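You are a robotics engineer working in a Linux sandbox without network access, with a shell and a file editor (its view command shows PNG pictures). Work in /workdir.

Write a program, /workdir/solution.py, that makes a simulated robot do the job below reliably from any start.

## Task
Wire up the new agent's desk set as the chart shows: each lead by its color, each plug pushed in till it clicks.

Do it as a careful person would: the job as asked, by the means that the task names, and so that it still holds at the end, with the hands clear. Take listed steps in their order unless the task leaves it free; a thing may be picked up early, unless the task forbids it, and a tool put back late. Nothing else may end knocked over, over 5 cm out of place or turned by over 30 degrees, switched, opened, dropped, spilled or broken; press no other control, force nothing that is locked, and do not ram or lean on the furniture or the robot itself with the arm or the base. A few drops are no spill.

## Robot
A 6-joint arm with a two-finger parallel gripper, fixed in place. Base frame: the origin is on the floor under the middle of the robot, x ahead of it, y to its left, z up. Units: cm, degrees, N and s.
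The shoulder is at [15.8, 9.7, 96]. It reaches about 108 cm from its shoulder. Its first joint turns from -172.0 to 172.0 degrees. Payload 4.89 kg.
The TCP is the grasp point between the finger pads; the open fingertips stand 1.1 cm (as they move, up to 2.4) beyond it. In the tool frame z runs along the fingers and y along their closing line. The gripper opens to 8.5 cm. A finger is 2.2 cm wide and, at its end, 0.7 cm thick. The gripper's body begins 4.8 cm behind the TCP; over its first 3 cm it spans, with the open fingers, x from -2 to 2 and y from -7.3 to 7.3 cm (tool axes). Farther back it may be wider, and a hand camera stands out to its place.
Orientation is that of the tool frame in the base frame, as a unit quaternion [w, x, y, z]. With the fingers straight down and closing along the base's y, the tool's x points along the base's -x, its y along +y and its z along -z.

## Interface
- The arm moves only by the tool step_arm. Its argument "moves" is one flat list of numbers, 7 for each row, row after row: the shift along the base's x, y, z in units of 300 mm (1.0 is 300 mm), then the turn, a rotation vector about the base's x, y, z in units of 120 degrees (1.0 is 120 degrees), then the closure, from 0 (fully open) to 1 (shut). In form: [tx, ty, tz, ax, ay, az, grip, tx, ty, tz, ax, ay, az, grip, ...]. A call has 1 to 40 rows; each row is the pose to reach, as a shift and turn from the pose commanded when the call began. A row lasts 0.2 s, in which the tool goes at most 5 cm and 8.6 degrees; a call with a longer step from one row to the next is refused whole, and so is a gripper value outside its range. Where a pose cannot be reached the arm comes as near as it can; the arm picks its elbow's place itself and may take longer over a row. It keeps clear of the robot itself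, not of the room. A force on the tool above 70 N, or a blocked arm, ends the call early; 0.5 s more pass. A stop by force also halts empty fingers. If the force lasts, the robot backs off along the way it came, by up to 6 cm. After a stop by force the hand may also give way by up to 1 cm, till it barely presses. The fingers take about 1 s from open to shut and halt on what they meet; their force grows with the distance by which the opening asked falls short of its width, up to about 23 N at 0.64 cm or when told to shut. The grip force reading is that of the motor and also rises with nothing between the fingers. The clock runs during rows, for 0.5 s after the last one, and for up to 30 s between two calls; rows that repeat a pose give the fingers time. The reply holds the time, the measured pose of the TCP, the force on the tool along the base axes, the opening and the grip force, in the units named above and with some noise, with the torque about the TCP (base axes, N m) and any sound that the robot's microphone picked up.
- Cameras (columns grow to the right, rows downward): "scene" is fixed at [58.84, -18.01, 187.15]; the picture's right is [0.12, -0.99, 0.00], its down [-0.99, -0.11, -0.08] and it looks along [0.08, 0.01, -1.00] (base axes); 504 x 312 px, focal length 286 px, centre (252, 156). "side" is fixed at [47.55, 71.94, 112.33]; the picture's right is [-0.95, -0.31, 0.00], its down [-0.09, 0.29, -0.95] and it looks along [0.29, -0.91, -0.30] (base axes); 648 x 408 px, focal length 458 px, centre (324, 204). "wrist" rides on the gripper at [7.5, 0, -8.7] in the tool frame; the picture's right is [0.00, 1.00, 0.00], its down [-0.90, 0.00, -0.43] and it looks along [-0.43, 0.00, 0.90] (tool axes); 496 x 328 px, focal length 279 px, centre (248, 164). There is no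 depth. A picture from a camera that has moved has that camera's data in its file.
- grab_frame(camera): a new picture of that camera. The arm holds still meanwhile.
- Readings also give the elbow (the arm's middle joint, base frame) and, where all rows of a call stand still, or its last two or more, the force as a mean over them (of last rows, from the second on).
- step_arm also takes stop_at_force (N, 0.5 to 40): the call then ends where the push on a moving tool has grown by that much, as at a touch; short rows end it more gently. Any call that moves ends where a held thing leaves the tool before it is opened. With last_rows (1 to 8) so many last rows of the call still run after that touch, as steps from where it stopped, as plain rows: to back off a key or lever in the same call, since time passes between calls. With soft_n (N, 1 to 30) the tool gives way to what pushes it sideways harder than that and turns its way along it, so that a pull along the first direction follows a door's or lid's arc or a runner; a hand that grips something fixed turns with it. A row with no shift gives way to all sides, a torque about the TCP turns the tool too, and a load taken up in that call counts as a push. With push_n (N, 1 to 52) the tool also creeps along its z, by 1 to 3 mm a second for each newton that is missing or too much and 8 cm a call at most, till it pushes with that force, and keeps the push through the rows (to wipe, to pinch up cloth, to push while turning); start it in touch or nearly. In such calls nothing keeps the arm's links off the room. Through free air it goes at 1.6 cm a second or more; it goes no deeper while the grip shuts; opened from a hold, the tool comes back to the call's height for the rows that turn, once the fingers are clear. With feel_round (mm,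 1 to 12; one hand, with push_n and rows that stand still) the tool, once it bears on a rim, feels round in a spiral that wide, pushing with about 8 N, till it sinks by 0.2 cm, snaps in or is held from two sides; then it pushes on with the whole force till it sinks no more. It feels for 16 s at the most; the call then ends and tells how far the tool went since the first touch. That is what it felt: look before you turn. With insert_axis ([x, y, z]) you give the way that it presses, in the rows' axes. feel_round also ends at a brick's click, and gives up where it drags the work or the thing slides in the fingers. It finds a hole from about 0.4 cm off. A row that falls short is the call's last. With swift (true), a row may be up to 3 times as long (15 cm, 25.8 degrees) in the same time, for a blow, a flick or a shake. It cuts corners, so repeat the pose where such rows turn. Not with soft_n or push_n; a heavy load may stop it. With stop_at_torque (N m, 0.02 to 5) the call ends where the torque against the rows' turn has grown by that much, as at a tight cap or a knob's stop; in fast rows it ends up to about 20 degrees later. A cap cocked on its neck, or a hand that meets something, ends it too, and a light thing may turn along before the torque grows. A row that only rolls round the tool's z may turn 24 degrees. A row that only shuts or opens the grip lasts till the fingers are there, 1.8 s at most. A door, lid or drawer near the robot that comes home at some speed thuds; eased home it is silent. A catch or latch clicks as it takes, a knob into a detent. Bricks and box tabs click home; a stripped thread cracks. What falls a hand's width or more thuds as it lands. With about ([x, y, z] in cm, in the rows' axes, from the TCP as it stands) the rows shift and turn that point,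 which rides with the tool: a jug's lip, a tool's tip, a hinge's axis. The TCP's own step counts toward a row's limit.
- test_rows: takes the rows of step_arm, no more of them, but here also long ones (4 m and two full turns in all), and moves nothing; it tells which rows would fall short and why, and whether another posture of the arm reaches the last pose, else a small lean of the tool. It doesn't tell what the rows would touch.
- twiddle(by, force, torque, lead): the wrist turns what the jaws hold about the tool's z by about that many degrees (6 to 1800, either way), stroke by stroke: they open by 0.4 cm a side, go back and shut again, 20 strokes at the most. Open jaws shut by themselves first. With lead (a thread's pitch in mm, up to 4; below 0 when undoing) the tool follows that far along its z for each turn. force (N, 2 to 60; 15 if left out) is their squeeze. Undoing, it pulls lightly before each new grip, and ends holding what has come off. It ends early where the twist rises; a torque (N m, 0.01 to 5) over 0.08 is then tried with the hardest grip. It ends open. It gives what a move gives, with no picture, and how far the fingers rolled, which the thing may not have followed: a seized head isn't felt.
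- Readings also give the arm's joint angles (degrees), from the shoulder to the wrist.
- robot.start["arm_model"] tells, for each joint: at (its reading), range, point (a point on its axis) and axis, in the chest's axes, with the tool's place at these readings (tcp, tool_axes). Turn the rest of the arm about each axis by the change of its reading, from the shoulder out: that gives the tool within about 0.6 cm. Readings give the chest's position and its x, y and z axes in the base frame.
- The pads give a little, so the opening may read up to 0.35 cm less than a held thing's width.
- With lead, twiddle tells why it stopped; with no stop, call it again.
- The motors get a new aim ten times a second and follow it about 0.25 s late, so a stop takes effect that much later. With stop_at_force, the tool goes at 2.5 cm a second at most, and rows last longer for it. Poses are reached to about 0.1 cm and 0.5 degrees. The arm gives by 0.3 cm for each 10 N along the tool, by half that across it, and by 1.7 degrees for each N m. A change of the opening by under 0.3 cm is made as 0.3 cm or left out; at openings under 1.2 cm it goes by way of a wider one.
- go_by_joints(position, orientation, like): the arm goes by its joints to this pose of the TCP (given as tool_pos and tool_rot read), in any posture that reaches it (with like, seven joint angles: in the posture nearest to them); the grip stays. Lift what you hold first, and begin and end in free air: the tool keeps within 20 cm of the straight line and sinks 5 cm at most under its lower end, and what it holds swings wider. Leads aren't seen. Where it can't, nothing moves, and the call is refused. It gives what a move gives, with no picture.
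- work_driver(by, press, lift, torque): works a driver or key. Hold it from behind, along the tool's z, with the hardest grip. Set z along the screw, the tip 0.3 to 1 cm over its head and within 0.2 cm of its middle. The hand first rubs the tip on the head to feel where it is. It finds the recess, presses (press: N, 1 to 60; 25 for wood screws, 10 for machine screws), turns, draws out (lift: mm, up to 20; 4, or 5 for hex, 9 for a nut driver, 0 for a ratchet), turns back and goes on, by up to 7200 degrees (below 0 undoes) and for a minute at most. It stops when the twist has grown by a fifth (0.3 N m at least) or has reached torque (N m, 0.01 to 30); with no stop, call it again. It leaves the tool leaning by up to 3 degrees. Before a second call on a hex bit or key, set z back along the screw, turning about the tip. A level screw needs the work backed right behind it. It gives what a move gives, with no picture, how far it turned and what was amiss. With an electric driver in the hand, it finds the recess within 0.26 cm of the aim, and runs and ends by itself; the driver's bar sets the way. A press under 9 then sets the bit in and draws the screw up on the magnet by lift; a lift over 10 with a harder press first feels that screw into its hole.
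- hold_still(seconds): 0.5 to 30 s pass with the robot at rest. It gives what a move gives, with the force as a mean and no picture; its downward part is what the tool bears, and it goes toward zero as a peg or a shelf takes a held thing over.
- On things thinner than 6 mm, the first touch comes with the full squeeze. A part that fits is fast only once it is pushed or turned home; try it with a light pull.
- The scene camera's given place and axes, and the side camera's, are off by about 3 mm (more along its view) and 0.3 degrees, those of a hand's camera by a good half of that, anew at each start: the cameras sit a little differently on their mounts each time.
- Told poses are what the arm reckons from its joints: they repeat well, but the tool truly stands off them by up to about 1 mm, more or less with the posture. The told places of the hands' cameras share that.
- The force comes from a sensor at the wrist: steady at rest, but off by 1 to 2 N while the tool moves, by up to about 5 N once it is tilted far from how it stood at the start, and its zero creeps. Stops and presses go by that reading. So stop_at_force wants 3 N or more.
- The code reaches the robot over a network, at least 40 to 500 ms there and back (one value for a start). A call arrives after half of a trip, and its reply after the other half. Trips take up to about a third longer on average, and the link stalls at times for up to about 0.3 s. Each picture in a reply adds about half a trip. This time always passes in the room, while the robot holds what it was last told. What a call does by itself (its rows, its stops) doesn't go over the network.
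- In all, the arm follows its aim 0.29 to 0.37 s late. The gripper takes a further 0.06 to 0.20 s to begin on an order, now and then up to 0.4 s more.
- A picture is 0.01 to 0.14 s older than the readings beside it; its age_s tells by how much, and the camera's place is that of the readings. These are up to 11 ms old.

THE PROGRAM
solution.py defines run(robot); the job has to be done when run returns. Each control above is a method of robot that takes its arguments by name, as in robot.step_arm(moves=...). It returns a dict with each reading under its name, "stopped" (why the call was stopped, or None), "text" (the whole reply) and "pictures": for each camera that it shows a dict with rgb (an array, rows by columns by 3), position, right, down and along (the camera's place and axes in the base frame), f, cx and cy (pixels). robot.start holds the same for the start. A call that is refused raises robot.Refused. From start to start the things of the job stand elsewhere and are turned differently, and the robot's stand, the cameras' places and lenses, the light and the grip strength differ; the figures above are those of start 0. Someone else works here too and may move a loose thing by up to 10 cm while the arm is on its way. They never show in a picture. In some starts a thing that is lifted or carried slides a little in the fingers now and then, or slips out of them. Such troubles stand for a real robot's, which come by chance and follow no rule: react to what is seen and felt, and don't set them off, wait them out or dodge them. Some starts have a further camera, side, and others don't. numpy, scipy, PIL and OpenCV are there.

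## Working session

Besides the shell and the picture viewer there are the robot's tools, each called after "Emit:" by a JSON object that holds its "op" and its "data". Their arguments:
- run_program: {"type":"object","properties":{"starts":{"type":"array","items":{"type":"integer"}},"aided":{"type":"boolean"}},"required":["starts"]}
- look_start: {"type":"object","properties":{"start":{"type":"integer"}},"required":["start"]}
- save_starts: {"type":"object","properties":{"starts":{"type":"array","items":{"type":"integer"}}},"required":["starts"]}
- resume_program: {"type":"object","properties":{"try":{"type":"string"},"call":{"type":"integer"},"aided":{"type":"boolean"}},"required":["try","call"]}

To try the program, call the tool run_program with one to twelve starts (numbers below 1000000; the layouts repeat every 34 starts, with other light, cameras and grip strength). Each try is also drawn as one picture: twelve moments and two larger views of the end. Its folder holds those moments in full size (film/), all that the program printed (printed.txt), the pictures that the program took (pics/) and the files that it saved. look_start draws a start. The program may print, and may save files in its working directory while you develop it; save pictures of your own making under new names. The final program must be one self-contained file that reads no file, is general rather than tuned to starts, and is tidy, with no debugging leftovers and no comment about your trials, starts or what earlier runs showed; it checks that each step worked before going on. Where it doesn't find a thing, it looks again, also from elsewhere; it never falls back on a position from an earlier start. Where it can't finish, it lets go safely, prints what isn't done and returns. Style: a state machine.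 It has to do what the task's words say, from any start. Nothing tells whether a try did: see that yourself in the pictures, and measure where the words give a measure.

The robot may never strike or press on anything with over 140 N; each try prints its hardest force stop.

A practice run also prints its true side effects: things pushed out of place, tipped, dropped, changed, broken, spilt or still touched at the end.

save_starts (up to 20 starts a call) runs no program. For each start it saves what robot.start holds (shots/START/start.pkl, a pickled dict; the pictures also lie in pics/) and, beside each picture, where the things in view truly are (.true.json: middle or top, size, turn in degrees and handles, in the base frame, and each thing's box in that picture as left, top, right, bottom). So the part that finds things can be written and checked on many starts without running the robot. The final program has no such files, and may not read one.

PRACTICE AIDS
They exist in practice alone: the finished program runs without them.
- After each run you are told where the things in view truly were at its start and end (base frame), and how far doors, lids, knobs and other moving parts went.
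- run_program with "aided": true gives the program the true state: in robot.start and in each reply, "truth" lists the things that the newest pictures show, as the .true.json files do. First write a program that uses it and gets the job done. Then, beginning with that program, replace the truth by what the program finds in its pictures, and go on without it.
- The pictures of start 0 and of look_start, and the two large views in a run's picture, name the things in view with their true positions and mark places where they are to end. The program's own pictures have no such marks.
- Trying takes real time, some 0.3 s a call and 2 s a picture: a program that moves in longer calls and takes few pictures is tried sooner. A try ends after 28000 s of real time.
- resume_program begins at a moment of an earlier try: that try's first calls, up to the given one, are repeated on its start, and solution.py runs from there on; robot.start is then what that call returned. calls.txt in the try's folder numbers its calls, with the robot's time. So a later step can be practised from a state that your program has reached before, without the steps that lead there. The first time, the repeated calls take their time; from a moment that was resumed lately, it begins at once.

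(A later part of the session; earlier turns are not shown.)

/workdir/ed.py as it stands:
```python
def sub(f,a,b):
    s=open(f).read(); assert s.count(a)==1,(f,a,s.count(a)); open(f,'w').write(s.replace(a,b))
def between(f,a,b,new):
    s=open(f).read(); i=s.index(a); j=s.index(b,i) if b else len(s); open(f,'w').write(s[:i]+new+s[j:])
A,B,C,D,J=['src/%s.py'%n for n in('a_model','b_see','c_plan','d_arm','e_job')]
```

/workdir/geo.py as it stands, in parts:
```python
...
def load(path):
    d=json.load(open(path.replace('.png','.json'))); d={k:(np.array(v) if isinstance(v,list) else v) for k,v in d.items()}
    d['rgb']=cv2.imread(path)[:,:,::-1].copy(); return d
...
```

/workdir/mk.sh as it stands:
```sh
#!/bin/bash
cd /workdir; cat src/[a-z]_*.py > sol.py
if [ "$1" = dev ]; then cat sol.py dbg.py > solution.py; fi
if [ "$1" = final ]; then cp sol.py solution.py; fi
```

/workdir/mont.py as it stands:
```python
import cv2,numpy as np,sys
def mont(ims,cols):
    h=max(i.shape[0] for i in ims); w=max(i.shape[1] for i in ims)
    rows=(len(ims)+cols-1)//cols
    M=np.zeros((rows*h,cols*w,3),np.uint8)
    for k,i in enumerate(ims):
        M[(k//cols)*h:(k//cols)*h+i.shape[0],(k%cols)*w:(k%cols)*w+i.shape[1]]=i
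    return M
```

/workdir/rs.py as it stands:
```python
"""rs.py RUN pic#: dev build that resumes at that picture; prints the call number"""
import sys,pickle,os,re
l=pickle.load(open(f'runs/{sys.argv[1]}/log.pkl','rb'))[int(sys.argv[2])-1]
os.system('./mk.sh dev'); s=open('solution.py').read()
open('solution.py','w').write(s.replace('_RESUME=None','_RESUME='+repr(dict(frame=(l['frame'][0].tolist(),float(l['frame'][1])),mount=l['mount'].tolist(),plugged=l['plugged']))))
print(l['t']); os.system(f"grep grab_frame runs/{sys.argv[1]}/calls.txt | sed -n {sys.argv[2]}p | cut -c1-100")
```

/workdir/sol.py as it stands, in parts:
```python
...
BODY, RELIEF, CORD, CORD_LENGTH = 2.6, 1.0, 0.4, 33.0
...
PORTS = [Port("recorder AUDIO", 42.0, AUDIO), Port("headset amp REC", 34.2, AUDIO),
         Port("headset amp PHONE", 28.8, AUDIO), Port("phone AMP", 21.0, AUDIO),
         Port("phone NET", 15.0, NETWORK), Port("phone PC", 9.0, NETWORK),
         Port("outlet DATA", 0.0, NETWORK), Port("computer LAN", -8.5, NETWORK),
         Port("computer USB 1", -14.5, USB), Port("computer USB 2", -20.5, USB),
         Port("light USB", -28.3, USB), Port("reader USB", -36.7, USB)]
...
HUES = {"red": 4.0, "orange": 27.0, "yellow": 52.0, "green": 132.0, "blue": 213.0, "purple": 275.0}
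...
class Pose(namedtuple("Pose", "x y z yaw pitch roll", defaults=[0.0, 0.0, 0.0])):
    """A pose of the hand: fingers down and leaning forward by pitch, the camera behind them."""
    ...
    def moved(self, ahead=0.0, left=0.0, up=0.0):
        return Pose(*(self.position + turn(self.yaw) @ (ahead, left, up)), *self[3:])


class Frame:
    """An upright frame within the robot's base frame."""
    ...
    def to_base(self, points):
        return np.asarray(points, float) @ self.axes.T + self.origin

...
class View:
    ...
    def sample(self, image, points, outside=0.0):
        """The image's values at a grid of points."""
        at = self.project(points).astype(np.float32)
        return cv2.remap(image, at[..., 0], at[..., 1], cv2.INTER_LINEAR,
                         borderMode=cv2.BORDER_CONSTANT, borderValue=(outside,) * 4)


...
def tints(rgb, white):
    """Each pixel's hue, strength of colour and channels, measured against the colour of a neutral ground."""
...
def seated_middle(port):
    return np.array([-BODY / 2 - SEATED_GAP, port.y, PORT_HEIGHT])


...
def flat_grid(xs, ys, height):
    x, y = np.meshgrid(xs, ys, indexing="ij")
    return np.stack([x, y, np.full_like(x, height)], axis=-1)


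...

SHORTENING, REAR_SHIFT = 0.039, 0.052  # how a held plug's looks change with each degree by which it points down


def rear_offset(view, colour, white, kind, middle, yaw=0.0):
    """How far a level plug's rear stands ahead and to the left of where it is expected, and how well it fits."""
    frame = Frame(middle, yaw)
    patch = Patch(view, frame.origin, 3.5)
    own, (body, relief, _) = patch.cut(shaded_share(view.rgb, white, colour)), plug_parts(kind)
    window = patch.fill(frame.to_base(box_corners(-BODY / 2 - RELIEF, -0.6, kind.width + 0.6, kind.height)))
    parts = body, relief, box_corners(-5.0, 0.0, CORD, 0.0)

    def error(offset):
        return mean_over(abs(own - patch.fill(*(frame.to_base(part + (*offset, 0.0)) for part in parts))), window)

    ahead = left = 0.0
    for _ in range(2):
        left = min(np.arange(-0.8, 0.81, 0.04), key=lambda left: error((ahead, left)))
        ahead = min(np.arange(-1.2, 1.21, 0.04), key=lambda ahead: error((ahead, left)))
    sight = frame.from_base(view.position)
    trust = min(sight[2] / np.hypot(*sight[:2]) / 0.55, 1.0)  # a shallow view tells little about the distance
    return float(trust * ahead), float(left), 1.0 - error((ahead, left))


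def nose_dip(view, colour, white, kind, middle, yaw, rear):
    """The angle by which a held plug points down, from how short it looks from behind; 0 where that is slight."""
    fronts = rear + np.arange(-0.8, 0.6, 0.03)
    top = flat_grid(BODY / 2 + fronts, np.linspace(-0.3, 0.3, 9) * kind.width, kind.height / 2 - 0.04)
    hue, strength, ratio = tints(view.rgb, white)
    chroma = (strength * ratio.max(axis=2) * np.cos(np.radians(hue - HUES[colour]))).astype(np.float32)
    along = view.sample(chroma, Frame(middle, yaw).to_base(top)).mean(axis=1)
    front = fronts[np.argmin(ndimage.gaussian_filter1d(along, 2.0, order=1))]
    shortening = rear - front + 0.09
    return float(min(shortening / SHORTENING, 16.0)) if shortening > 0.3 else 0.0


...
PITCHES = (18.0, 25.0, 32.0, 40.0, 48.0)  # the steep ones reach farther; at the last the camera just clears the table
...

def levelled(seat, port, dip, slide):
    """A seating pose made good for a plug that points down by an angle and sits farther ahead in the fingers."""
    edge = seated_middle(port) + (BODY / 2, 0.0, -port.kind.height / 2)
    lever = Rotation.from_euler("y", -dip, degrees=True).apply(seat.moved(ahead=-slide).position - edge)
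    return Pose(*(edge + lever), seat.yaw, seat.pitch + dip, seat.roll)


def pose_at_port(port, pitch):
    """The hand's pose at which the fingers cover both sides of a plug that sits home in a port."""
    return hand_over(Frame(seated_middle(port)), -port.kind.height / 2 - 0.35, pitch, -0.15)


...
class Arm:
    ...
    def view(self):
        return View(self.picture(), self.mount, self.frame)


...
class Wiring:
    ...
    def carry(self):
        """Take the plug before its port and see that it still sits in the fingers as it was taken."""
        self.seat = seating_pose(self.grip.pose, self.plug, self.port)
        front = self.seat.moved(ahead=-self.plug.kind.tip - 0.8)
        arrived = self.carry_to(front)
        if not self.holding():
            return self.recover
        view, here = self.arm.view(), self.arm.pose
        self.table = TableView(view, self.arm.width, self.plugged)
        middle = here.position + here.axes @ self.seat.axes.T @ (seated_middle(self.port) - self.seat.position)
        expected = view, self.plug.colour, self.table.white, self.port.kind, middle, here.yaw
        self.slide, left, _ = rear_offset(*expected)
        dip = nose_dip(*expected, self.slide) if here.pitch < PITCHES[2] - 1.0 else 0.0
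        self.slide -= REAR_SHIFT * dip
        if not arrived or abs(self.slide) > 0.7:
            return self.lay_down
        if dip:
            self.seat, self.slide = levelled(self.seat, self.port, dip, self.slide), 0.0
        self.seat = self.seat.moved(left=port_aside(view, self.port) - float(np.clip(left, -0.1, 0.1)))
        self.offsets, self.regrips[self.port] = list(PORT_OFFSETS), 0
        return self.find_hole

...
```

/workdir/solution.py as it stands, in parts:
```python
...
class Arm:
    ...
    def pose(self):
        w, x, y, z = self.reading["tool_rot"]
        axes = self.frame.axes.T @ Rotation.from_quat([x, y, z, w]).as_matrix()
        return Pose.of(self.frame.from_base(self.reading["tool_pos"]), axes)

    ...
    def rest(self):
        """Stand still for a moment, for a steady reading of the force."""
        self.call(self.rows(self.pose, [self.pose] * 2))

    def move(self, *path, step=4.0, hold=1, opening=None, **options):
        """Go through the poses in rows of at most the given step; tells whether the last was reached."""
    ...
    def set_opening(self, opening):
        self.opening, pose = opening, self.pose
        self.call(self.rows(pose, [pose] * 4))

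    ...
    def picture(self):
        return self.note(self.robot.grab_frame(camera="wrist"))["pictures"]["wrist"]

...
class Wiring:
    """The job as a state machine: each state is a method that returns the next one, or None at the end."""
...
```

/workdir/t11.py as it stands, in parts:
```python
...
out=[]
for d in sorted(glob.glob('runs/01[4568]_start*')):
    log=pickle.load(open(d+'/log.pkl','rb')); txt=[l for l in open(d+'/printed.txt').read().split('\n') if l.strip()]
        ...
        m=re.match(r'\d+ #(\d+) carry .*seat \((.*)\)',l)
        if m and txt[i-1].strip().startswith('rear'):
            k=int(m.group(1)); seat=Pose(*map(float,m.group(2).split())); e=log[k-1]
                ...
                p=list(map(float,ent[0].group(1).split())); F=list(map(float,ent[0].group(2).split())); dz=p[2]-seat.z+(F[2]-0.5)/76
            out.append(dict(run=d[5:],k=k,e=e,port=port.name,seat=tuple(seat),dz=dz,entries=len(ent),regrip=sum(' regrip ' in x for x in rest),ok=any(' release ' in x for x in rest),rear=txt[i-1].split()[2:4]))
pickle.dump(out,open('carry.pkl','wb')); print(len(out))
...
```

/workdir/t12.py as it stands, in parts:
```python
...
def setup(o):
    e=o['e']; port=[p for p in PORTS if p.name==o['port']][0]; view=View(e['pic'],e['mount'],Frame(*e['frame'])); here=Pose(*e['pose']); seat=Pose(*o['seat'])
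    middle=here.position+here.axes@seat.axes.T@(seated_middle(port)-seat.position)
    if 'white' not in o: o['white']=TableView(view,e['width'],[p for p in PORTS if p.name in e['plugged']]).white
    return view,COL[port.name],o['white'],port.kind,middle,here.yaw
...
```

View /workdir/runs/020_start504411/film.png

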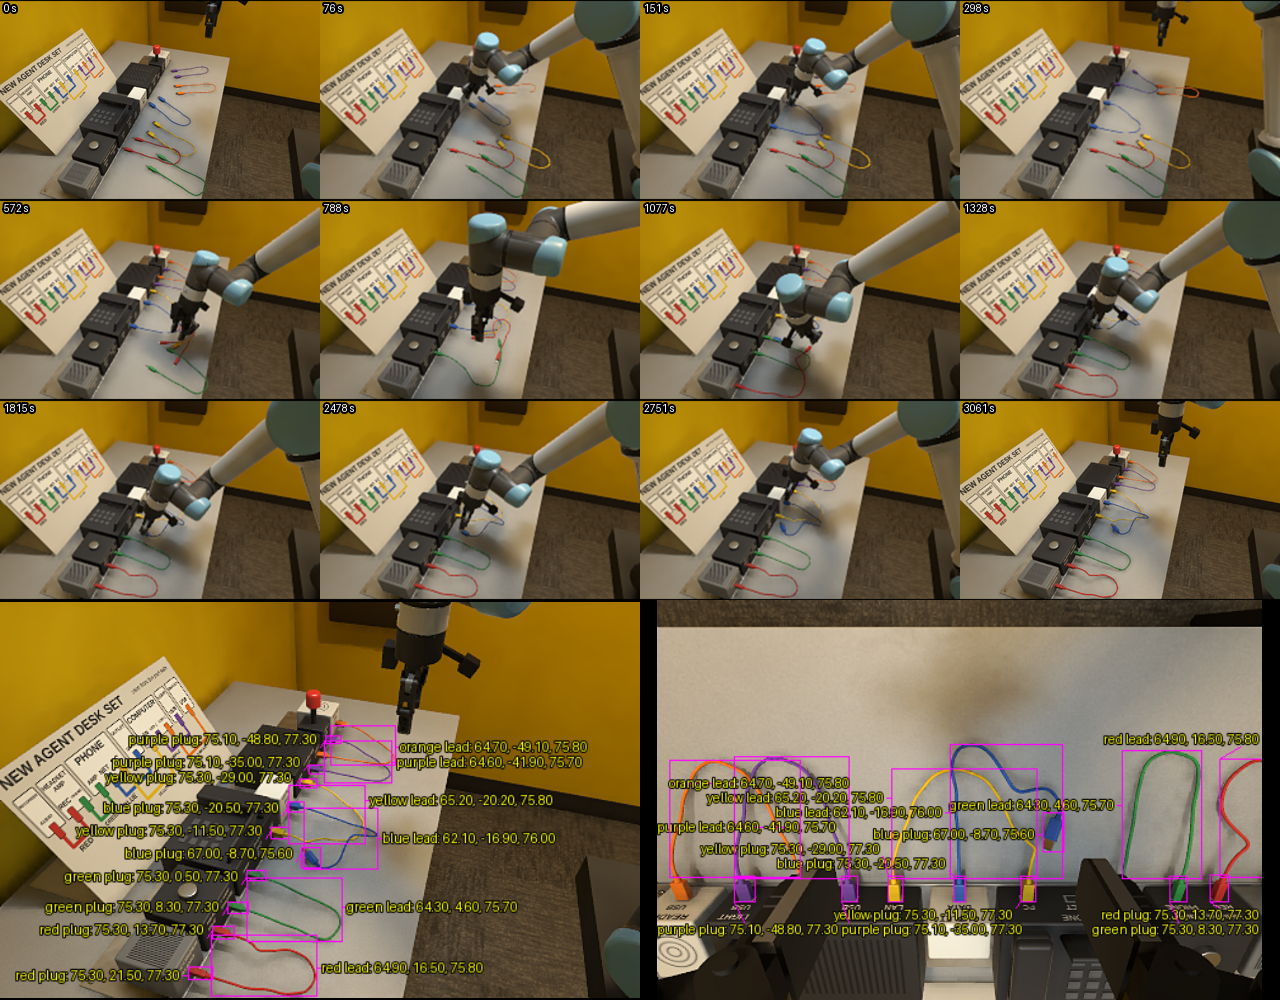

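```bash
cd /workdir; cat pv.py | head -20; python pv.py 020_start504411 64 65 68 71 37 56; grep -v '^\s*$' runs/020_start504411/printed.txt | grep -n 'pop' ; grep -v '^\s*$' runs/020_start504411/printed.txt | grep -v '^      [cf]' | grep -v ' survey \| choose \| grasp\| inspect' | cut -c1-110 | sed -n '85,260p' | grep -v lay_down | awk '{printf "%s | ", $0} NR%4==0{print ""}' | cut -c1-260 | head -50
```

```text
import sys,pickle,cv2,numpy as np
from mont import mont
L=pickle.load(open(f'runs/{sys.argv[1]}/log.pkl','rb')); ims=[]
for k in map(int,sys.argv[2:]):
    l=L[k-1]; im=l['pic']['rgb'][::-1,::-1,::-1].copy(); im=(255*(im/255)**.8).astype(np.uint8)
    cv2.putText(im,'#%d %s t%.0f'%(k,l['tag'],l['t']),(3,320),0,.5,(255,255,255),1); ims.append(im)
cv2.imwrite('v/a.png',mont(ims,3 if len(ims)>4 else 2))
124:      call (-18.90 1.98 24.13) F (-0.20 -0.10 -0.10) w 8.52 None  pop
836:SUMMARY t=3061 plugged 11 {'make_room': 1, 'inspect': 64, 'grasp': 64, 'draw_out': 4, 'carry': 44, 'find_hole': 11, 'regrip': 10, 'lay_down': 41, 'recover': 3} ['pop']
1336 #65 regrip [0.0s]  | The blue lead has slipped out of the fingers; looking for it. | 1339 #65 recover [0.0s]  |       rear y=15.0 -0.04 0.00 fit 0.95 | 
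      DIP 16.0 | 1363 #68 carry [0.2s] seat (-2.33 15.00 5.45 0.00 18.21) w 1.48 |       rear y=15.0 -0.08 0.00 fit 0.94 |       DIP 16.0 | 
1400 #71 carry [0.2s] seat (-2.34 15.00 5.48 0.00 17.72) w 1.48 |       rear y=15.0 0.04 0.04 fit 0.94 |       DIP 16.0 | 1437 #74 carry [0.2s] seat (-2.39 15.00 5.47 0.00 17.94) w 1.48 | 
      rear y=15.0 -0.08 0.00 fit 0.95 |       DIP 16.0 | 1473 #77 carry [0.2s] seat (-2.36 15.00 5.43 0.00 18.19) w 1.48 |       rear y=15.1 -0.08 -0.04 fit 0.95 | 
      DIP 16.0 | 1510 #80 carry [0.2s] seat (-2.39 15.00 5.41 0.00 17.72) w 1.48 |       rear y=15.0 -0.16 0.00 fit 0.95 |       DIP 16.0 | 
1546 #83 carry [0.2s] seat (-2.31 15.00 5.47 0.00 18.06) w 1.48 |       rear y=14.9 -0.12 0.04 fit 0.95 |       DIP 15.1 | 1583 #86 carry [0.2s] seat (-2.43 15.00 5.47 0.00 17.94) w 1.48 | 
      rear y=0.0 0.08 0.04 fit 0.96 | 1605 #90 check_ports [0.2s]  | The plug in the outlet DATA port is not surely home; pressing it again. | 1613 #90 regrip [0.0s]  | 
1618 #90 press_home [0.0s]  | 1621 #90 release [0.0s]  |       rear y=15.0 -0.08 0.00 fit 0.95 |       DIP 16.0 | 
1645 #93 carry [0.2s] seat (-2.46 15.00 5.48 0.00 17.95) w 1.48 |       rear y=15.0 -0.16 0.04 fit 0.95 |       DIP 16.0 | 1682 #96 carry [0.2s] seat (-2.30 15.00 5.44 0.00 17.95) w 1.48 | 
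      rear y=15.0 -0.08 0.00 fit 0.95 |       DIP 15.9 | 1718 #99 carry [0.2s] seat (-2.33 15.00 5.45 0.00 18.30) w 1.48 |       rear y=15.0 -0.04 0.00 fit 0.94 | 
      DIP 16.0 | 1755 #102 carry [0.2s] seat (-2.33 15.00 5.45 0.00 18.19) w 1.48 |       rear y=15.0 -0.08 0.04 fit 0.95 |       DIP 15.9 | 
1791 #105 carry [0.2s] seat (-2.33 15.00 5.47 0.00 17.60) w 1.48 |       rear y=15.0 -0.08 0.00 fit 0.95 |       DIP 16.0 | 1828 #108 carry [0.2s] seat (-2.35 15.00 5.42 0.00 18.06) w 1.52 | 
      rear y=15.0 -0.08 0.00 fit 0.95 |       DIP 16.0 | 1864 #111 carry [0.2s] seat (-2.34 15.00 5.49 0.00 17.95) w 1.48 |       rear y=15.0 -0.04 0.04 fit 0.94 | 
      DIP 16.0 | 1900 #114 carry [0.2s] seat (-2.28 15.00 5.51 0.00 18.06) w 1.52 |       rear y=15.0 -0.12 0.00 fit 0.95 |       DIP 16.0 | 
1937 #117 carry [0.2s] seat (-2.27 15.00 5.49 0.00 17.95) w 1.48 |       rear y=15.0 -0.12 0.00 fit 0.95 |       DIP 16.0 | 1973 #120 carry [0.2s] seat (-2.36 15.00 5.55 0.00 17.95) w 1.52 | 
      rear y=0.0 0.08 0.00 fit 0.97 |       rear y=-8.5 0.00 0.08 fit 0.93 | 1993 #123 check_ports [0.3s]  | The plug in the computer LAN port is not surely home; pressing it again. | 
2001 #123 regrip [0.0s]  | 2006 #123 press_home [0.0s]  | 2009 #123 release [0.0s]  |       rear y=15.0 -0.08 0.04 fit 0.95 | 
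      DIP 16.0 | 2033 #126 carry [0.2s] seat (-2.34 15.00 5.46 0.00 17.95) w 1.52 |       rear y=15.0 -0.12 0.00 fit 0.95 |       DIP 16.0 | 
2069 #129 carry [0.2s] seat (-2.37 15.00 5.43 0.00 18.53) w 1.52 |       rear y=15.0 -0.08 0.04 fit 0.95 |       DIP 16.0 | 2105 #132 carry [0.2s] seat (-2.31 15.00 5.50 0.00 17.61) w 1.48 | 
      rear y=15.0 -0.12 0.00 fit 0.95 |       DIP 16.0 | 2142 #135 carry [0.2s] seat (-2.29 15.00 5.46 0.00 17.61) w 1.52 |       rear y=15.0 -0.08 0.00 fit 0.95 | 
      DIP 16.0 | 2178 #138 carry [0.2s] seat (-2.33 15.00 5.44 0.00 17.94) w 1.52 |       rear y=15.0 0.00 0.04 fit 0.94 |       DIP 16.0 | 
2215 #141 carry [0.2s] seat (-2.33 15.00 5.51 0.00 18.30) w 1.48 |       rear y=15.0 -0.16 0.00 fit 0.94 |       DIP 16.0 | 2252 #144 carry [0.2s] seat (-2.34 15.00 5.42 0.00 17.95) w 1.52 | 
      rear y=15.0 -0.04 0.00 fit 0.94 |       DIP 16.0 | 2288 #147 carry [0.2s] seat (-2.37 15.00 5.44 0.00 17.61) w 1.48 |       rear y=15.0 -0.08 0.00 fit 0.95 | 
      DIP 13.6 | 2325 #150 carry [0.2s] seat (-2.29 15.00 5.53 0.00 17.95) w 1.48 |       rear y=15.0 -0.16 0.00 fit 0.95 |       DIP 16.0 | 
2361 #153 carry [0.2s] seat (-2.30 15.00 5.52 0.00 17.95) w 1.48 |       rear y=0.0 0.04 0.00 fit 0.96 |       rear y=-8.5 0.04 -0.04 fit 0.94 |       rear y=-14.5 0.00 -0.04 fit 0.96 | 
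2384 #157 check_ports [0.5s]  | The plug in the computer USB 1 port is not surely home; pressing it again. | 2391 #157 regrip [0.0s]  | 2396 #157 press_home [0.0s]  | 
2399 #157 release [0.0s]  |       rear y=15.0 -0.08 0.00 fit 0.95 |       DIP 16.0 | 2423 #160 carry [0.2s] seat (-2.28 15.00 5.45 0.00 18.06) w 1.48 | 
      rear y=15.1 -0.04 0.00 fit 0.94 |       DIP 16.0 | 2459 #163 carry [0.2s] seat (-2.32 15.00 5.45 0.00 17.83) w 1.48 |       rear y=15.0 -0.08 0.00 fit 0.95 | 
      DIP 16.0 | 2496 #166 carry [0.2s] seat (-2.30 15.00 5.51 0.00 18.19) w 1.48 |       rear y=15.0 -0.08 -0.04 fit 0.95 |       DIP 15.1 | 
2533 #169 carry [0.2s] seat (-2.30 15.00 5.47 0.00 17.83) w 1.48 |       rear y=15.0 -0.16 0.00 fit 0.94 |       DIP 16.0 | 2570 #172 carry [0.2s] seat (-2.33 15.00 5.46 0.00 17.83) w 1.52 | 
      rear y=15.0 -0.12 0.04 fit 0.95 |       DIP 15.9 | 2606 #175 carry [0.2s] seat (-2.33 15.00 5.48 0.00 17.95) w 1.48 |       rear y=15.0 -0.08 0.00 fit 0.95 | 
      DIP 16.0 | 2643 #178 carry [0.2s] seat (-2.35 15.00 5.51 0.00 17.95) w 1.48 |       rear y=15.0 -0.12 0.04 fit 0.95 |       DIP 16.0 | 
2679 #181 carry [0.2s] seat (-2.38 15.00 5.48 0.00 17.72) w 1.52 |       rear y=14.9 -0.12 0.00 fit 0.95 |       DIP 15.9 | 2716 #184 carry [0.2s] seat (-2.35 15.00 5.45 0.00 17.72) w 1.52 | 
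The grip on the blue lead did not hold; trying anew. |       rear y=0.0 0.04 0.00 fit 0.97 |       rear y=-8.5 0.04 0.00 fit 0.94 |       rear y=-14.5 0.04 0.00 fit 0.96 | 
      rear y=-20.5 0.04 -0.04 fit 0.95 | 2757 #191 check_ports [0.7s]  | The plug in the computer USB 2 port is not surely home; pressing it again. | 2765 #191 regrip [0.0s]  | 
```

View /workdir/v/a.png

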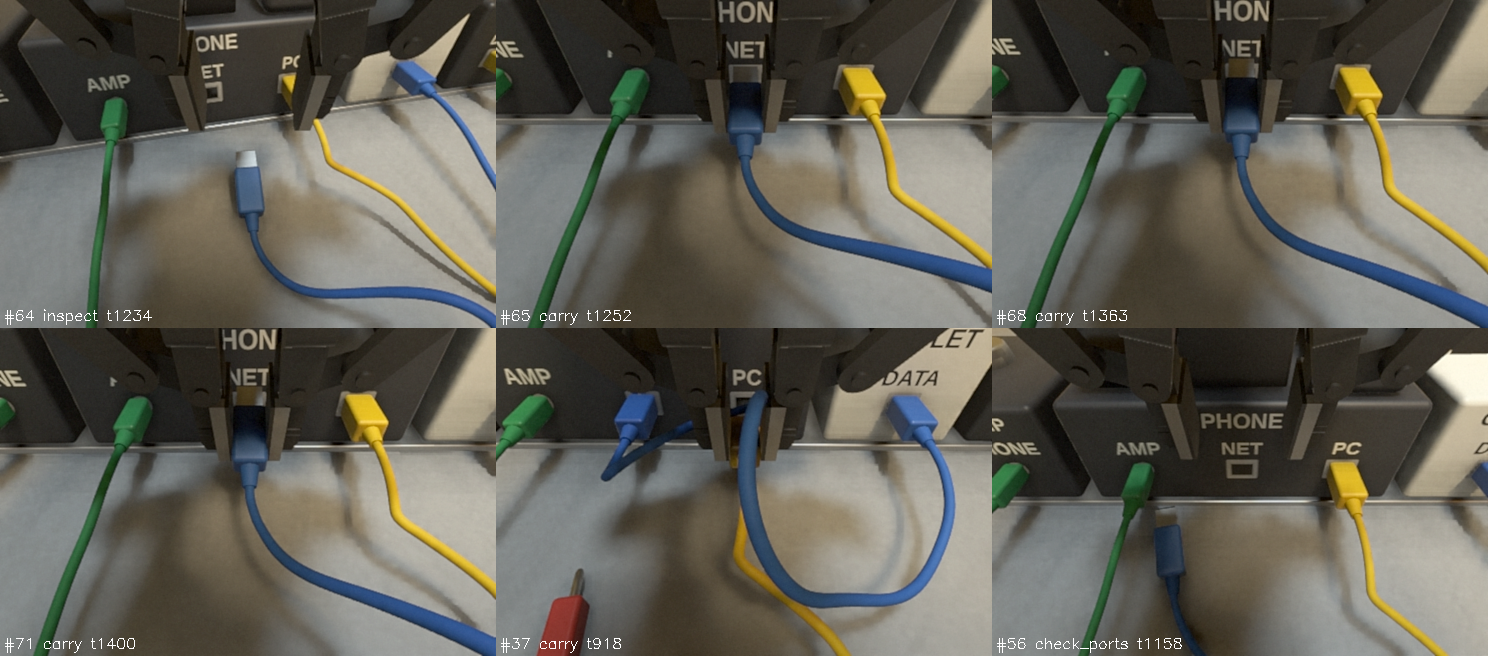

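```bash
cd /workdir; cp carry.pkl carry_old.pkl; cp prof.pkl prof_old.pkl; sed -i "s#runs/01\[4568\]_start\*#runs/020_start*#; s#txt\[i-1\].strip().startswith('rear')#any(x.strip().startswith('rear') for x in txt[i-2:i])#; s#rear=txt\[i-1\].split()#rear=[x for x in txt[i-2:i] if 'rear' in x][-1].split()#" t11.py; python t11.py >/dev/null; rm prof.pkl; python t14.py 2>&1 | tail -3; python - <<'EOF'
import pickle
a=pickle.load(open('prof_old.pkl','rb')); b=pickle.load(open('prof.pkl','rb')); pickle.dump(b,open('prof_020.pkl','wb')); print(len(a),len(b))
EOF
cat > t16.py <<'EOF'
import pickle,numpy as np
from scipy import ndimage
from sol import HUES
xs=np.arange(-1.5,1.5,0.03); np.set_printoptions(precision=2,suppress=True,linewidth=170)
A=pickle.load(open('prof_old.pkl','rb')); B=pickle.load(open('prof_020.pkl','rb'))
def short(p,mode):
    w=(xs>p['rear']-0.8)&(xs<p['rear']+0.5); g=lambda v:-ndimage.gaussian_filter1d(v,2.0,order=1)
    sc=[g(p['chroma']),g(p['sat']),g(p['chroma'])/(ndimage.gaussian_filter1d(abs(p['chroma']),4.0)+0.03),g(p['sat']*np.sqrt(p['lum']))][mode]
    return p['rear']-xs[np.argmax(sc*w)]+0.09
for m in range(4): print(m,np.array([short(p,m) for p in B if p['c']=='blue']))
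for p in B:
    if p['c']!='blue': print(p['k'],p['c'],p['rear'],np.array([short(p,m) for m in range(4)]))
p=[p for p in B if p['k']==71][0]
for k in('chroma','sat','lum'): print(k,p[k][::4])
print(xs[::4])
print('rear>0.22:')
for p in A:
    if p['rear']>0.22 and p['pitch']<31: print(p['run'],p['k'],p['c'],p['rear'],np.array([short(p,m) for m in range(4)]),p['entries'],p['regrip'])
EOF
python t16.py
```

```text
    slices_having_nans = np.isnan(arr[-1, ...])
                                  ~~~^^^^^^^^^
IndexError: index -1 is out of bounds for axis 0 with size 0
584 44
0 [-0.38  0.89  0.88  0.88  0.85  0.85  0.89  0.87  0.88  0.89  0.61  0.89  0.61  0.79  0.85  0.89  0.87  0.87  0.79  0.87  0.88  0.72  0.88  0.87  0.89  0.89  0.88  0.89
  0.88  0.89  0.76  0.85  0.89  0.87  0.88  0.75  0.87  0.89]
1 [0.88 0.38 0.88 0.88 0.76 0.88 0.89 0.57 0.88 0.89 0.58 0.59 0.58 0.46 0.64 0.89 0.84 0.87 0.76 0.87 0.88 0.66 0.88 0.66 0.89 0.89 0.43 0.59 0.85 0.89 0.67 0.55 0.26
 0.66 0.73 0.78 0.57 0.89]
2 [0.58 0.62 0.7  0.88 0.82 0.82 0.89 0.6  0.88 0.89 0.61 0.89 0.61 0.76 0.85 0.89 0.87 0.78 0.76 0.87 0.88 0.69 0.88 0.72 0.89 0.89 0.88 0.89 0.88 0.89 0.73 0.58 0.56
 0.6  0.67 0.75 0.6  0.89]
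3 [0.88 0.89 0.88 0.88 0.79 0.88 0.89 0.57 0.88 0.89 0.61 0.89 0.58 0.79 0.85 0.89 0.87 0.87 0.76 0.87 0.88 0.69 0.88 0.87 0.89 0.89 0.88 0.62 0.88 0.89 0.7  0.58 0.32
 0.63 0.7  0.78 0.6  0.89]
23 green -0.04 [ 0.02 -0.04 -0.1  -0.01]
27 green 0.2 [0.23 0.26 0.14 0.23]
37 yellow 1.2 [-0.12  0.66 -0.12  0.66]
41 yellow -0.04 [-0.01 -0.01 -0.07 -0.01]
47 red 0.08 [ 0.05  0.05 -0.01  0.05]
50 red 0.44 [0.77 0.68 0.68 0.74]
chroma [ 0.2   0.18  0.16  0.14  0.12  0.1   0.09  0.07  0.06  0.06  0.05  0.05  0.05  0.05  0.05  0.05  0.05  0.05  0.05  0.05  0.04 -0.   -0.07 -0.14 -0.18]
sat [ 0.53  0.55  0.56  0.56  0.53  0.48  0.46  0.42  0.4   0.4   0.37  0.36  0.35  0.33  0.34  0.35  0.36  0.35  0.34  0.33  0.27 -0.04 -0.27 -0.32 -0.37]
lum [0.38 0.32 0.28 0.25 0.22 0.2  0.18 0.16 0.15 0.15 0.14 0.14 0.14 0.14 0.14 0.14 0.14 0.14 0.14 0.14 0.13 0.14 0.32 0.5  0.53]
[-1.5  -1.38 -1.26 -1.14 -1.02 -0.9  -0.78 -0.66 -0.54 -0.42 -0.3  -0.18 -0.06  0.06  0.18  0.3   0.42  0.54  0.66  0.78  0.9   1.02  1.14  1.26  1.38]
rear>0.22:
89 61 green 0.44 [0.2  0.23 0.11 0.2 ] 1 1
110 25 red 0.68 [ 0.05  0.05 -0.04  0.05] 1 0
120 34 green 0.24 [ 0.12  0.06 -0.    0.12] 1 0
504411 88 green 0.52 [0.22 0.19 0.1  0.19] 1 1
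519813 63 green 0.32 [0.14 0.14 0.05 0.14] 1 1
643962 34 purple 0.36 [0.39 0.36 0.27 0.36] 10 0
643962 39 purple 0.48 [0.57 0.48 0.51 0.54] 1 1
643962 44 purple 0.4 [0.55 0.55 0.46 0.55] 1 1
643962 49 purple 0.4 [0.49 0.46 0.43 0.49] 1 1
643962 54 purple 0.32 [0.44 0.47 0.41 0.47] 1 1
643962 59 purple 0.48 [0.57 0.51 0.51 0.54] 1 1
643962 64 purple 0.36 [0.45 0.48 0.39 0.45] 1 1
643962 69 purple 0.36 [0.48 0.48 0.39 0.48] 1 1
643962 74 purple 0.36 [0.51 0.54 0.45 0.51] 1 1
```

```bash
cd /workdir; cat > t17.py <<'EOF'
import pickle,numpy as np
from scipy import ndimage
xs=np.arange(-1.5,1.5,0.03); np.set_printoptions(precision=2,suppress=True,linewidth=170)
A=pickle.load(open('prof_old.pkl','rb')); B=pickle.load(open('prof_020.pkl','rb'))
def m(p):
    w=(xs>p['rear']-0.8)&(xs<p['rear']+0.5); c=p['chroma']
    i=np.argmax(-ndimage.gaussian_filter1d(c,2.0,order=1)*w)
    return p['rear']-xs[i]+0.09, c[min(i+6,len(c)-1)]/c[max(i-6,0)]
for c in 'red orange yellow green blue purple'.split():
    print(c,np.percentile([m(p)[1] for p in A if p['c']==c and p['pitch']<31],[0,3,25,50,75,97,100]))
print(np.array([m(p)[1] for p in B if p['c']=='blue']))
for p in A+B:
    s,r=m(p)
    if s>0.25 and p['pitch']<31 and not(p['c']=='blue' and s>0.6): print(p['run'],p['k'],p['c'],p['rear'],'%.2f %.2f'%(s,r))
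EOF
python t17.py
```

```text
red [0.08 0.1  0.13 0.15 0.18 0.24 0.27]
orange [-0.04 -0.01  0.07  0.11  0.17  0.3   0.33]
yellow [0.07 0.11 0.19 0.23 0.28 0.35 0.4 ]
green [-0.09 -0.03  0.02  0.05  0.07  0.1   0.14]
blue [-9.8  -7.92 -0.92 -0.5   0.06  7.02 69.92]
purple [-0.31 -0.27 -0.02  0.06  0.13  0.21  0.24]
[0.82 0.72 0.62 0.75 0.71 0.67 0.58 0.78 0.73 0.64 0.7  0.64 0.77 0.7  0.69 0.23 0.44 0.66 0.61 0.6  0.46 0.69 0.69 0.25 0.42 0.6  0.68 0.68 0.67 0.23 0.68 0.79 0.75
 0.69 0.69 0.7  0.71 0.39]
82 102 blue -0.12 0.30 -7.93
123 78 red 0.0 0.27 0.19
129 42 blue 0.08 0.26 -7.71
504411 96 red -0.04 0.47 0.15
643962 34 purple 0.36 0.39 0.08
643962 39 purple 0.48 0.57 0.00
643962 44 purple 0.4 0.55 0.03
643962 49 purple 0.4 0.49 -0.03
643962 54 purple 0.32 0.44 -0.05
643962 59 purple 0.48 0.57 0.05
643962 64 purple 0.36 0.45 -0.06
643962 69 purple 0.36 0.48 -0.00
643962 74 purple 0.36 0.51 -0.01
504411 50 red 0.44 0.77 0.13
```

```bash
cd /workdir; cat > /tmp/e2.py <<'EOF'
from ed import *
between(B,'SHORTENING, REAR_SHIFT','def rear_offset','')
between(B,'def nose_dip',None,'''def nose_dip(view, colour, white, kind, middle, yaw, rear):
    """The angle by which a held plug points down, from how short it looks from behind; 0 if slight or unclear."""
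    fronts = rear + np.arange(-1.0, 0.7, 0.03)
    top = flat_grid(BODY / 2 + fronts, np.linspace(-0.3, 0.3, 9) * kind.width, kind.height / 2 - 0.04)
    hue, strength, ratio = tints(view.rgb, white)
    chroma = (strength * ratio.max(axis=2) * np.cos(np.radians(hue - HUES[colour]))).astype(np.float32)
    along = view.sample(chroma, Frame(middle, yaw).to_base(top)).mean(axis=1)
    edge = 6 + np.argmin(ndimage.gaussian_filter1d(along, 2.0, order=1)[6:-6])
    shortening, sharp = rear - fronts[edge] + 0.09, abs(along[edge + 6]) < 0.4 * along[edge - 6] - 0.01
    return float(np.degrees(min(shortening, 0.6) / 2.2)) if sharp and shortening > 0.3 else 0.0
''')
between(C,'def levelled','def pose_at_port','''def levelled(seat, port, dip, rear):
    """A seating pose made good for a plug that points down by an angle, with its raised rear seen so far ahead."""
    edge = seated_middle(port) + (BODY / 2, 0.0, -port.kind.height / 2)
    lever = seat.moved(ahead=3.0 * np.radians(dip) - rear).position - edge
    return Pose(*(edge + Rotation.from_euler("y", -dip, degrees=True).apply(lever)), seat.yaw, seat.pitch + dip)


''')
sub(J,'''        dip = nose_dip(*expected, self.slide) if here.pitch < PITCHES[2] - 1.0 else 0.0
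        self.slide -= REAR_SHIFT * dip
        if not arrived or abs(self.slide) > 0.7:
            return self.lay_down
        if dip:
''','''        if not arrived or abs(self.slide) > 0.7:
            return self.lay_down
        if self.slide > 0.25 and here.pitch < 30.0 and (dip := nose_dip(*expected, self.slide)):
''')
EOF
python /tmp/e2.py; ./mk.sh; cat > t15.py <<'EOF'
from t12 import *
for o in D+pickle.load(open('carry_old.pkl','rb')):
    if o['seat'][4]<30:
        d=nose_dip(*setup(o),float(o['rear'][0]))
        if d: print(o['run'][9:],o['k'],o['port'],'dip %.1f rear %.2f'%(d,float(o['rear'][0])),'dz %.2f'%o['dz'],o['entries'],o['regrip'], np.round(np.subtract(levelled(Pose(*o['seat']),[p for p in PORTS if p.name==o['port']][0],d,float(o['rear'][0])),o['seat']),2))
EOF
python t15.py; grep -v '^\s*$' runs/020_start504411/printed.txt | sed -n '/^1252 #65/,/^1339/p' | grep -v ' 8.0 \| None  $' | cut -c1-130; python rs.py 020_start504411 63; tail -3 runs/020_start504411/calls.txt; grep -c . runs/020_start504411/calls.txt; grep -n grab_frame runs/020_start504411/calls.txt | sed -n '55,62p;118,124p'
```

```text
504411 50 headset amp REC dip 15.6 rear 0.44 dz -0.03 1 0 [-0.18  0.   -0.66  0.   15.63  0.  ]
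504411 114 phone NET dip 15.6 rear -0.04 dz nan 0 0 [ 0.13  0.   -0.43  0.   15.63  0.  ]
504411 163 phone NET dip 15.6 rear -0.04 dz nan 0 0 [ 0.15  0.   -0.44  0.   15.63  0.  ]
504411 96 headset amp REC dip 12.0 rear -0.04 dz -0.02 5 2 [ 0.13  0.   -0.36  0.   11.98  0.  ]
643962 34 light USB dip 9.6 rear 0.36 dz 0.15 10 0 [-0.3   0.   -0.39  0.    9.64  0.  ]
643962 39 light USB dip 15.1 rear 0.48 dz 0.22 1 1 [-0.35  0.   -0.57  0.   15.11  0.  ]
643962 44 light USB dip 14.3 rear 0.40 dz 0.17 1 1 [-0.29  0.   -0.52  0.   14.32  0.  ]
643962 49 light USB dip 12.8 rear 0.40 dz 0.20 1 1 [-0.3   0.   -0.48  0.   12.76  0.  ]
643962 54 light USB dip 12.0 rear 0.32 dz 0.21 1 1 [-0.23  0.   -0.44  0.   11.98  0.  ]
643962 59 light USB dip 15.1 rear 0.48 dz 0.20 1 1 [-0.35  0.   -0.57  0.   15.11  0.  ]
643962 64 light USB dip 12.0 rear 0.36 dz 0.20 1 1 [-0.26  0.   -0.45  0.   11.98  0.  ]
643962 69 light USB dip 12.8 rear 0.36 dz 0.18 1 1 [-0.28  0.   -0.47  0.   12.76  0.  ]
643962 74 light USB dip 13.5 rear 0.36 dz 0.24 1 1 [-0.27  0.   -0.5   0.   13.54  0.  ]
1252 #65 carry [0.2s] seat (-2.31 15.05 5.49 0.00 18.24) w 1.48
      call (-3.21 15.02 5.42) F (-1.10 -0.30 0.60) w 1.48 13.0 stopped in row 11: the force on the tool changed by as much as was 
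1256 #65 find_hole [0.0s] 
      call (-3.20 15.03 5.42) F (-1.70 -0.10 1.20) w 1.48 17.188796653251714 stopped in row 7: the force on the tool changed by as
      call (-3.20 15.02 5.43) F (-2.00 -0.00 0.30) w 1.48 21.82904360240396 stopped in row 7: the force on the tool changed by as 
      call (-4.14 15.03 5.36) F (0.40 -0.60 -0.30) w 1.48 25.0  
1267 #65 press_home [0.0s] 
      call (-3.21 15.14 5.24) F (-12.74 -0.67 2.83) w 1.48 13.0 stopped in row 12: the force on the tool changed by as much as was
1273 #65 find_hole [0.0s] 
      call (-3.21 15.14 5.25) F (-0.30 -0.40 0.70) w 1.48 18.62946409239435 stopped in row 7: the force on the tool changed by as 
      call (-3.19 15.14 5.25) F (-0.50 -0.20 0.50) w 1.48 23.379688398314222 stopped in row 7: the force on the tool changed by as
      call (-4.11 15.08 5.22) F (1.50 -0.50 0.60) w 1.48 25.0  
1283 #65 press_home [0.0s] 
      call (-3.19 15.08 5.65) F (-9.28 -0.89 0.42) w 1.48 13.0 stopped in row 12: the force on the tool changed by as much as was 
1291 #65 find_hole [0.0s] 
      call (-3.19 15.07 5.68) F (-1.40 -0.90 0.20) w 1.48 17.478527511164387 stopped in row 6: the force on the tool changed by as
      call (-3.18 15.08 5.66) F (-2.40 -1.21 1.00) w 1.48 22.209758429398672 stopped in row 7: the force on the tool changed by as
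      call (-4.13 15.11 5.59) F (0.70 0.30 0.30) w 1.48 25.0  
1301 #65 press_home [0.0s] 
      call (-3.17 15.09 5.12) F (-9.95 -0.92 2.09) w 1.48 13.0  
1308 #65 find_hole [0.0s] 
      call (-3.16 15.09 5.13) F (-1.30 -0.80 0.90) w 1.48 8.451592155973085 stopped in row 4: the force on the tool changed by as 
      call (-3.15 15.03 5.15) F (-3.40 -0.81 0.70) w 1.48 22.600674543833147 stopped in row 7: the force on the tool changed by as
      call (-4.17 15.04 5.16) F (1.00 -0.70 0.70) w 1.48 25.0  
1317 #65 press_home [0.0s] 
      call (-3.16 15.10 5.81) F (-12.26 -0.08 2.43) w 1.48 13.0 stopped in row 12: the force on the tool changed by as much as was
1321 #65 find_hole [0.0s] 
      call (-3.15 15.10 5.83) F (-1.90 -0.80 0.70) w 1.48 17.38747643793025 stopped in row 6: the force on the tool changed by as 
      call (-3.14 15.11 5.81) F (-0.90 0.10 -0.60) w 1.48 22.429109205565098 stopped in row 7: the force on the tool changed by as
1329 #65 press_home [0.0s] 
The plug in the phone NET port is not surely home; pressing it again.
      call (-3.34 14.93 4.96) F (-0.00 0.30 0.20) w 3.48 5.0  
      fingers 0.0 at z 2.32 -> z 2.30 w 0.00 F (0.53 -0.03 0.85)
1336 #65 regrip [0.0s] 
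The blue lead has slipped out of the fingers; looking for it.
1339 #65 recover [0.0s] 
362 637.4 s grab_frame
1229.9
1752 3056.2 s step_arm
1753 3056.5 s grab_frame
1754 3060.8 s step_arm
1754
296:296 535.9 s grab_frame
311:311 568.2 s grab_frame
314:314 572.8 s grab_frame
329:329 605.4 s grab_frame
344:344 610.6 s grab_frame
347:347 614.6 s grab_frame
350:350 618.2 s grab_frame
353:353 623.0 s grab_frame
680:680 1185.6 s grab_frame
689:689 1196.3 s grab_frame
692:692 1199.8 s grab_frame
707:707 1230.2 s grab_frame
710:710 1233.9 s grab_frame
719:719 1251.8 s grab_frame
770:770 1342.2 s grab_frame
```

```bash
cd /workdir; python rs.py 020_start504411 63 >/dev/null; cat >> solution.py <<'EOF'
_H=[1.0,2.0,3.0,3.0]
def carry(self):
    if not _H: return None
    h=_H.pop(0); print('DROP',h)
    self.arm.move(self.arm.pose.moved(up=h)); self.arm.picture(); self.arm.set_opening(4.0); self.arm.rest(); self.arm.picture()
    self.arm.move(self.arm.pose.moved(up=5))
    return self.survey
Wiring.carry=carry
EOF
```

```text
(no output)
```

Emit:
{"op": "resume_program", "data": {"try": "020_start504411", "call": 707}}

```text
start 504411: the program ran to its end; ended at 1265 s after 37 calls; force stops 0; side effects: none; picture: runs/021_start504411/film.png
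truly, at the start (base frame, cm): red lead middle [61.6, 1.3, 74.4]; red plug middle [73.7, 3.8, 74.5], turned -92.0 degrees; red plug middle [71.9, -2.0, 74.5], turned -91.0 degrees; green lead middle [50.8, 8.8, 74.3]; green plug middle [62.4, 8.7, 74.5], turned -105.0 degrees; green plug middle [60.8, 3.0, 74.6], turned -108.0 degrees; blue lead middle [62.0, -19.8, 74.3]; blue plug middle [73.3, -22.5, 74.6], turned -119.0 degrees; blue plug middle [70.4, -27.8, 74.6], turned -119.0 degrees; yellow lead middle [57.1, -4.9, 74.4]; yellow plug middle [67.8, -5.8, 74.7], turned -115.0 degrees; yellow plug middle [67.3, -11.7, 74.6], turned -112.0 degrees; purple lead middle [60.6, -57.0, 74.3]; purple plug middle [68.1, -48.4, 74.5], turned -56.0 degrees; purple plug middle [71.4, -53.3, 74.5], turned -56.0 degrees; orange lead middle [54.8, -42.5, 74.3]
truly, at the end (base frame, cm): red lead middle [64.9, 16.5, 75.8]; red plug middle [75.3, 21.5, 77.3], turned -90.0 degrees; red plug middle [75.3, 13.7, 77.3], turned -90.0 degrees; green lead middle [64.3, 4.6, 75.7]; green plug middle [75.3, 8.3, 77.3], turned -90.0 degrees; green plug middle [75.3, 0.5, 77.3], turned -91.0 degrees; blue lead middle [62.8, -15.1, 76.1]; blue plug middle [69.6, -6.6, 75.3], turned -89.0 degrees; blue plug middle [75.3, -20.5, 77.3], turned -90.0 degrees; yellow lead middle [65.2, -20.1, 75.8]; yellow plug middle [75.3, -11.5, 77.3], turned -90.0 degrees; yellow plug middle [75.3, -29.0, 77.3], turned -92.0 degrees; purple lead middle [64.6, -41.9, 75.7]; orange lead middle [64.7, -49.1, 75.8]; orange plug middle [75.1, -41.0, 77.3], turned -90.0 degrees; orange plug middle [75.0, -57.2, 77.2], turned -90.0 degrees
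r: 'NoneType' object is not subscriptable

                                                                                                                                                                                                                                                                                                                                                                                                                                                                                                                                                                                                                                                                                                                                                                                                                                                                                                                                                                                                                                                                                                                                                                                                                                                                                                                                                                                                                                                                                                                                                                                                                                                                                                                                                                                                                                                                                                                                                                                                                                                                                                                                                                                                                                                                                                                                                                                                                                                     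                                           
SUMMARY t=1264 plugged 11 {'inspect': 1, 'grasp': 1} []
```

```bash
cd /workdir; sed -i "s/    h=_H.pop(0); print('DROP',h)/    h=_H.pop(0); print('DROP',h); self.seat=self.arm.pose/" solution.py
```

```text
(no output)
```

Emit:
{"op": "resume_program", "data": {"try": "020_start504411", "call": 707}}

```text
start 504411: the program ran to its end; ended at 1355 s after 107 calls; force stops 0; side effects: ds blue plug a is still touched; picture: runs/022_start504411/film.png
truly, at the start (base frame, cm): red lead middle [61.6, 1.3, 74.4]; red plug middle [73.7, 3.8, 74.5], turned -92.0 degrees; red plug middle [71.9, -2.0, 74.5], turned -91.0 degrees; green lead middle [50.8, 8.8, 74.3]; green plug middle [62.4, 8.7, 74.5], turned -105.0 degrees; green plug middle [60.8, 3.0, 74.6], turned -108.0 degrees; blue lead middle [62.0, -19.8, 74.3]; blue plug middle [73.3, -22.5, 74.6], turned -119.0 degrees; blue plug middle [70.4, -27.8, 74.6], turned -119.0 degrees; yellow lead middle [57.1, -4.9, 74.4]; yellow plug middle [67.8, -5.8, 74.7], turned -115.0 degrees; yellow plug middle [67.3, -11.7, 74.6], turned -112.0 degrees; purple lead middle [60.6, -57.0, 74.3]; purple plug middle [68.1, -48.4, 74.5], turned -56.0 degrees; purple plug middle [71.4, -53.3, 74.5], turned -56.0 degrees; orange lead middle [54.8, -42.5, 74.3]
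truly, at the end (base frame, cm): red lead middle [64.9, 16.5, 75.8]; red plug middle [75.3, 21.5, 77.3], turned -90.0 degrees; red plug middle [75.3, 13.7, 77.3], turned -90.0 degrees; green lead middle [64.3, 4.6, 75.7]; green plug middle [75.3, 8.3, 77.3], turned -90.0 degrees; green plug middle [75.3, 0.5, 77.3], turned -91.0 degrees; blue lead middle [64.4, -13.6, 76.1]; blue plug middle [73.2, -7.4, 75.3], turned -109.0 degrees; blue plug middle [75.3, -20.5, 77.3], turned -90.0 degrees; yellow lead middle [65.2, -20.1, 75.8]; yellow plug middle [75.3, -11.5, 77.3], turned -90.0 degrees; yellow plug middle [75.3, -29.0, 77.3], turned -92.0 degrees; purple lead middle [64.6, -41.9, 75.7]; purple plug middle [75.1, -35.0, 77.3], turned -90.0 degrees; orange lead middle [64.7, -49.1, 75.8]; orange plug middle [75.1, -41.0, 77.3], turned -90.0 degrees
3.52 2.75 -13.76 18.01) w 1.52
                                                                                                                                                                                                                                                                                                                                                                                                                                                                                                                                                                                                                                                                                                                                                                                                                                                                                                                                                                                                                                                                                                                                                                                                                                                                                                                                                                                                                                                                                                                                                             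                                                                                                                                                                                                                                                                                                                                                                                                                                                                                                                                                                                                                                                                                                                                                                                                                                                                                                                                   
SUMMARY t=1355 plugged 11 {'inspect': 5, 'grasp': 5, 'carry': 5} []
```

```bash
cd /workdir; grep -v '^\s*$' runs/022_start504411/printed.txt | grep -v '^      [cf]' | cut -c1-130; python pv.py 022_start504411 4 6 9 11 14 16
```

```text
1242 #3 survey [0.8s] blu(-7.2 13.7 -15 f0.83)
1242 #3 choose [0.1s] blu(-7.2 13.7 -15 f0.83) -> phone NET then inspect
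1246 #4 inspect [0.4s] blu(-7.1 13.7 -9 f0.93) -> phone NET grip (-7.90 13.84 2.76 -8.68 18.00) cord=False open 2.7 cost 0.0
1257 #4 grasp [0.0s] tipz 0.20 w 1.52 
DROP 1.0
1264 #6 carry [0.0s] seat (-7.89 13.79 2.84 -9.05 17.89) w 4.00
1267 #7 survey [0.3s] blu(-7.1 14.0 4 f0.79)
1267 #7 choose [0.1s] blu(-7.1 14.0 4 f0.79) -> phone NET then inspect
1270 #8 inspect [0.5s] blu(-6.8 13.8 -3 f0.93) -> phone NET grip (-7.62 13.87 2.76 -2.82 18.00) cord=False open 2.7 cost 0.0
1282 #8 grasp [0.0s] tipz 0.06 w 1.52 
DROP 2.0
1289 #10 carry [0.0s] seat (-7.63 13.93 2.70 -2.94 17.86) w 4.00
1292 #11 survey [0.3s] blu(-6.5 14.0 9 f0.79)
1292 #11 choose [0.1s] blu(-6.5 14.0 9 f0.79) -> phone NET then inspect
1295 #12 inspect [0.4s] blu(-6.3 13.8 2 f0.93) -> phone NET grip (-7.18 13.79 2.76 2.39 18.00) cord=False open 2.7 cost 0.0
1306 #12 grasp [0.0s] tipz 0.10 w 1.52 
DROP 3.0
1313 #14 carry [0.0s] seat (-7.22 13.82 2.74 2.17 18.07) w 4.00
1316 #15 survey [0.3s] blu(-5.0 13.6 -5 f0.79)
1316 #15 choose [0.1s] blu(-5.0 13.6 -5 f0.79) -> phone NET then inspect
1319 #16 inspect [0.4s] blu(-4.8 13.3 -14 f0.93) -> phone NET grip (-5.63 13.51 2.76 -14.00 18.00) cord=False open 2.7 cost 0.0
1331 #16 grasp [0.0s] tipz 0.11 w 1.48 
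DROP 3.0
1338 #18 carry [0.0s] seat (-5.63 13.52 2.75 -13.76 18.01) w 4.00
1340 #19 survey [0.3s] blu(-3.2 13.3 -8 f0.82)
1340 #19 choose [0.1s] blu(-3.2 13.3 -8 f0.82) -> phone NET then inspect
1344 #20 inspect [0.4s] blu(-3.2 12.9 -20 f0.89) -> phone NET grip (-4.32 13.36 2.76 -20.13 18.00) cord=False open 2.7 cost 0.2
1355 #20 grasp [0.0s] tipz 0.11 w 1.52 
1355 #20 carry [0.0s] seat (-5.63 13.52 2.75 -13.76 18.01) w 1.52
SUMMARY t=1355 plugged 11 {'inspect': 5, 'grasp': 5, 'carry': 5} []
```

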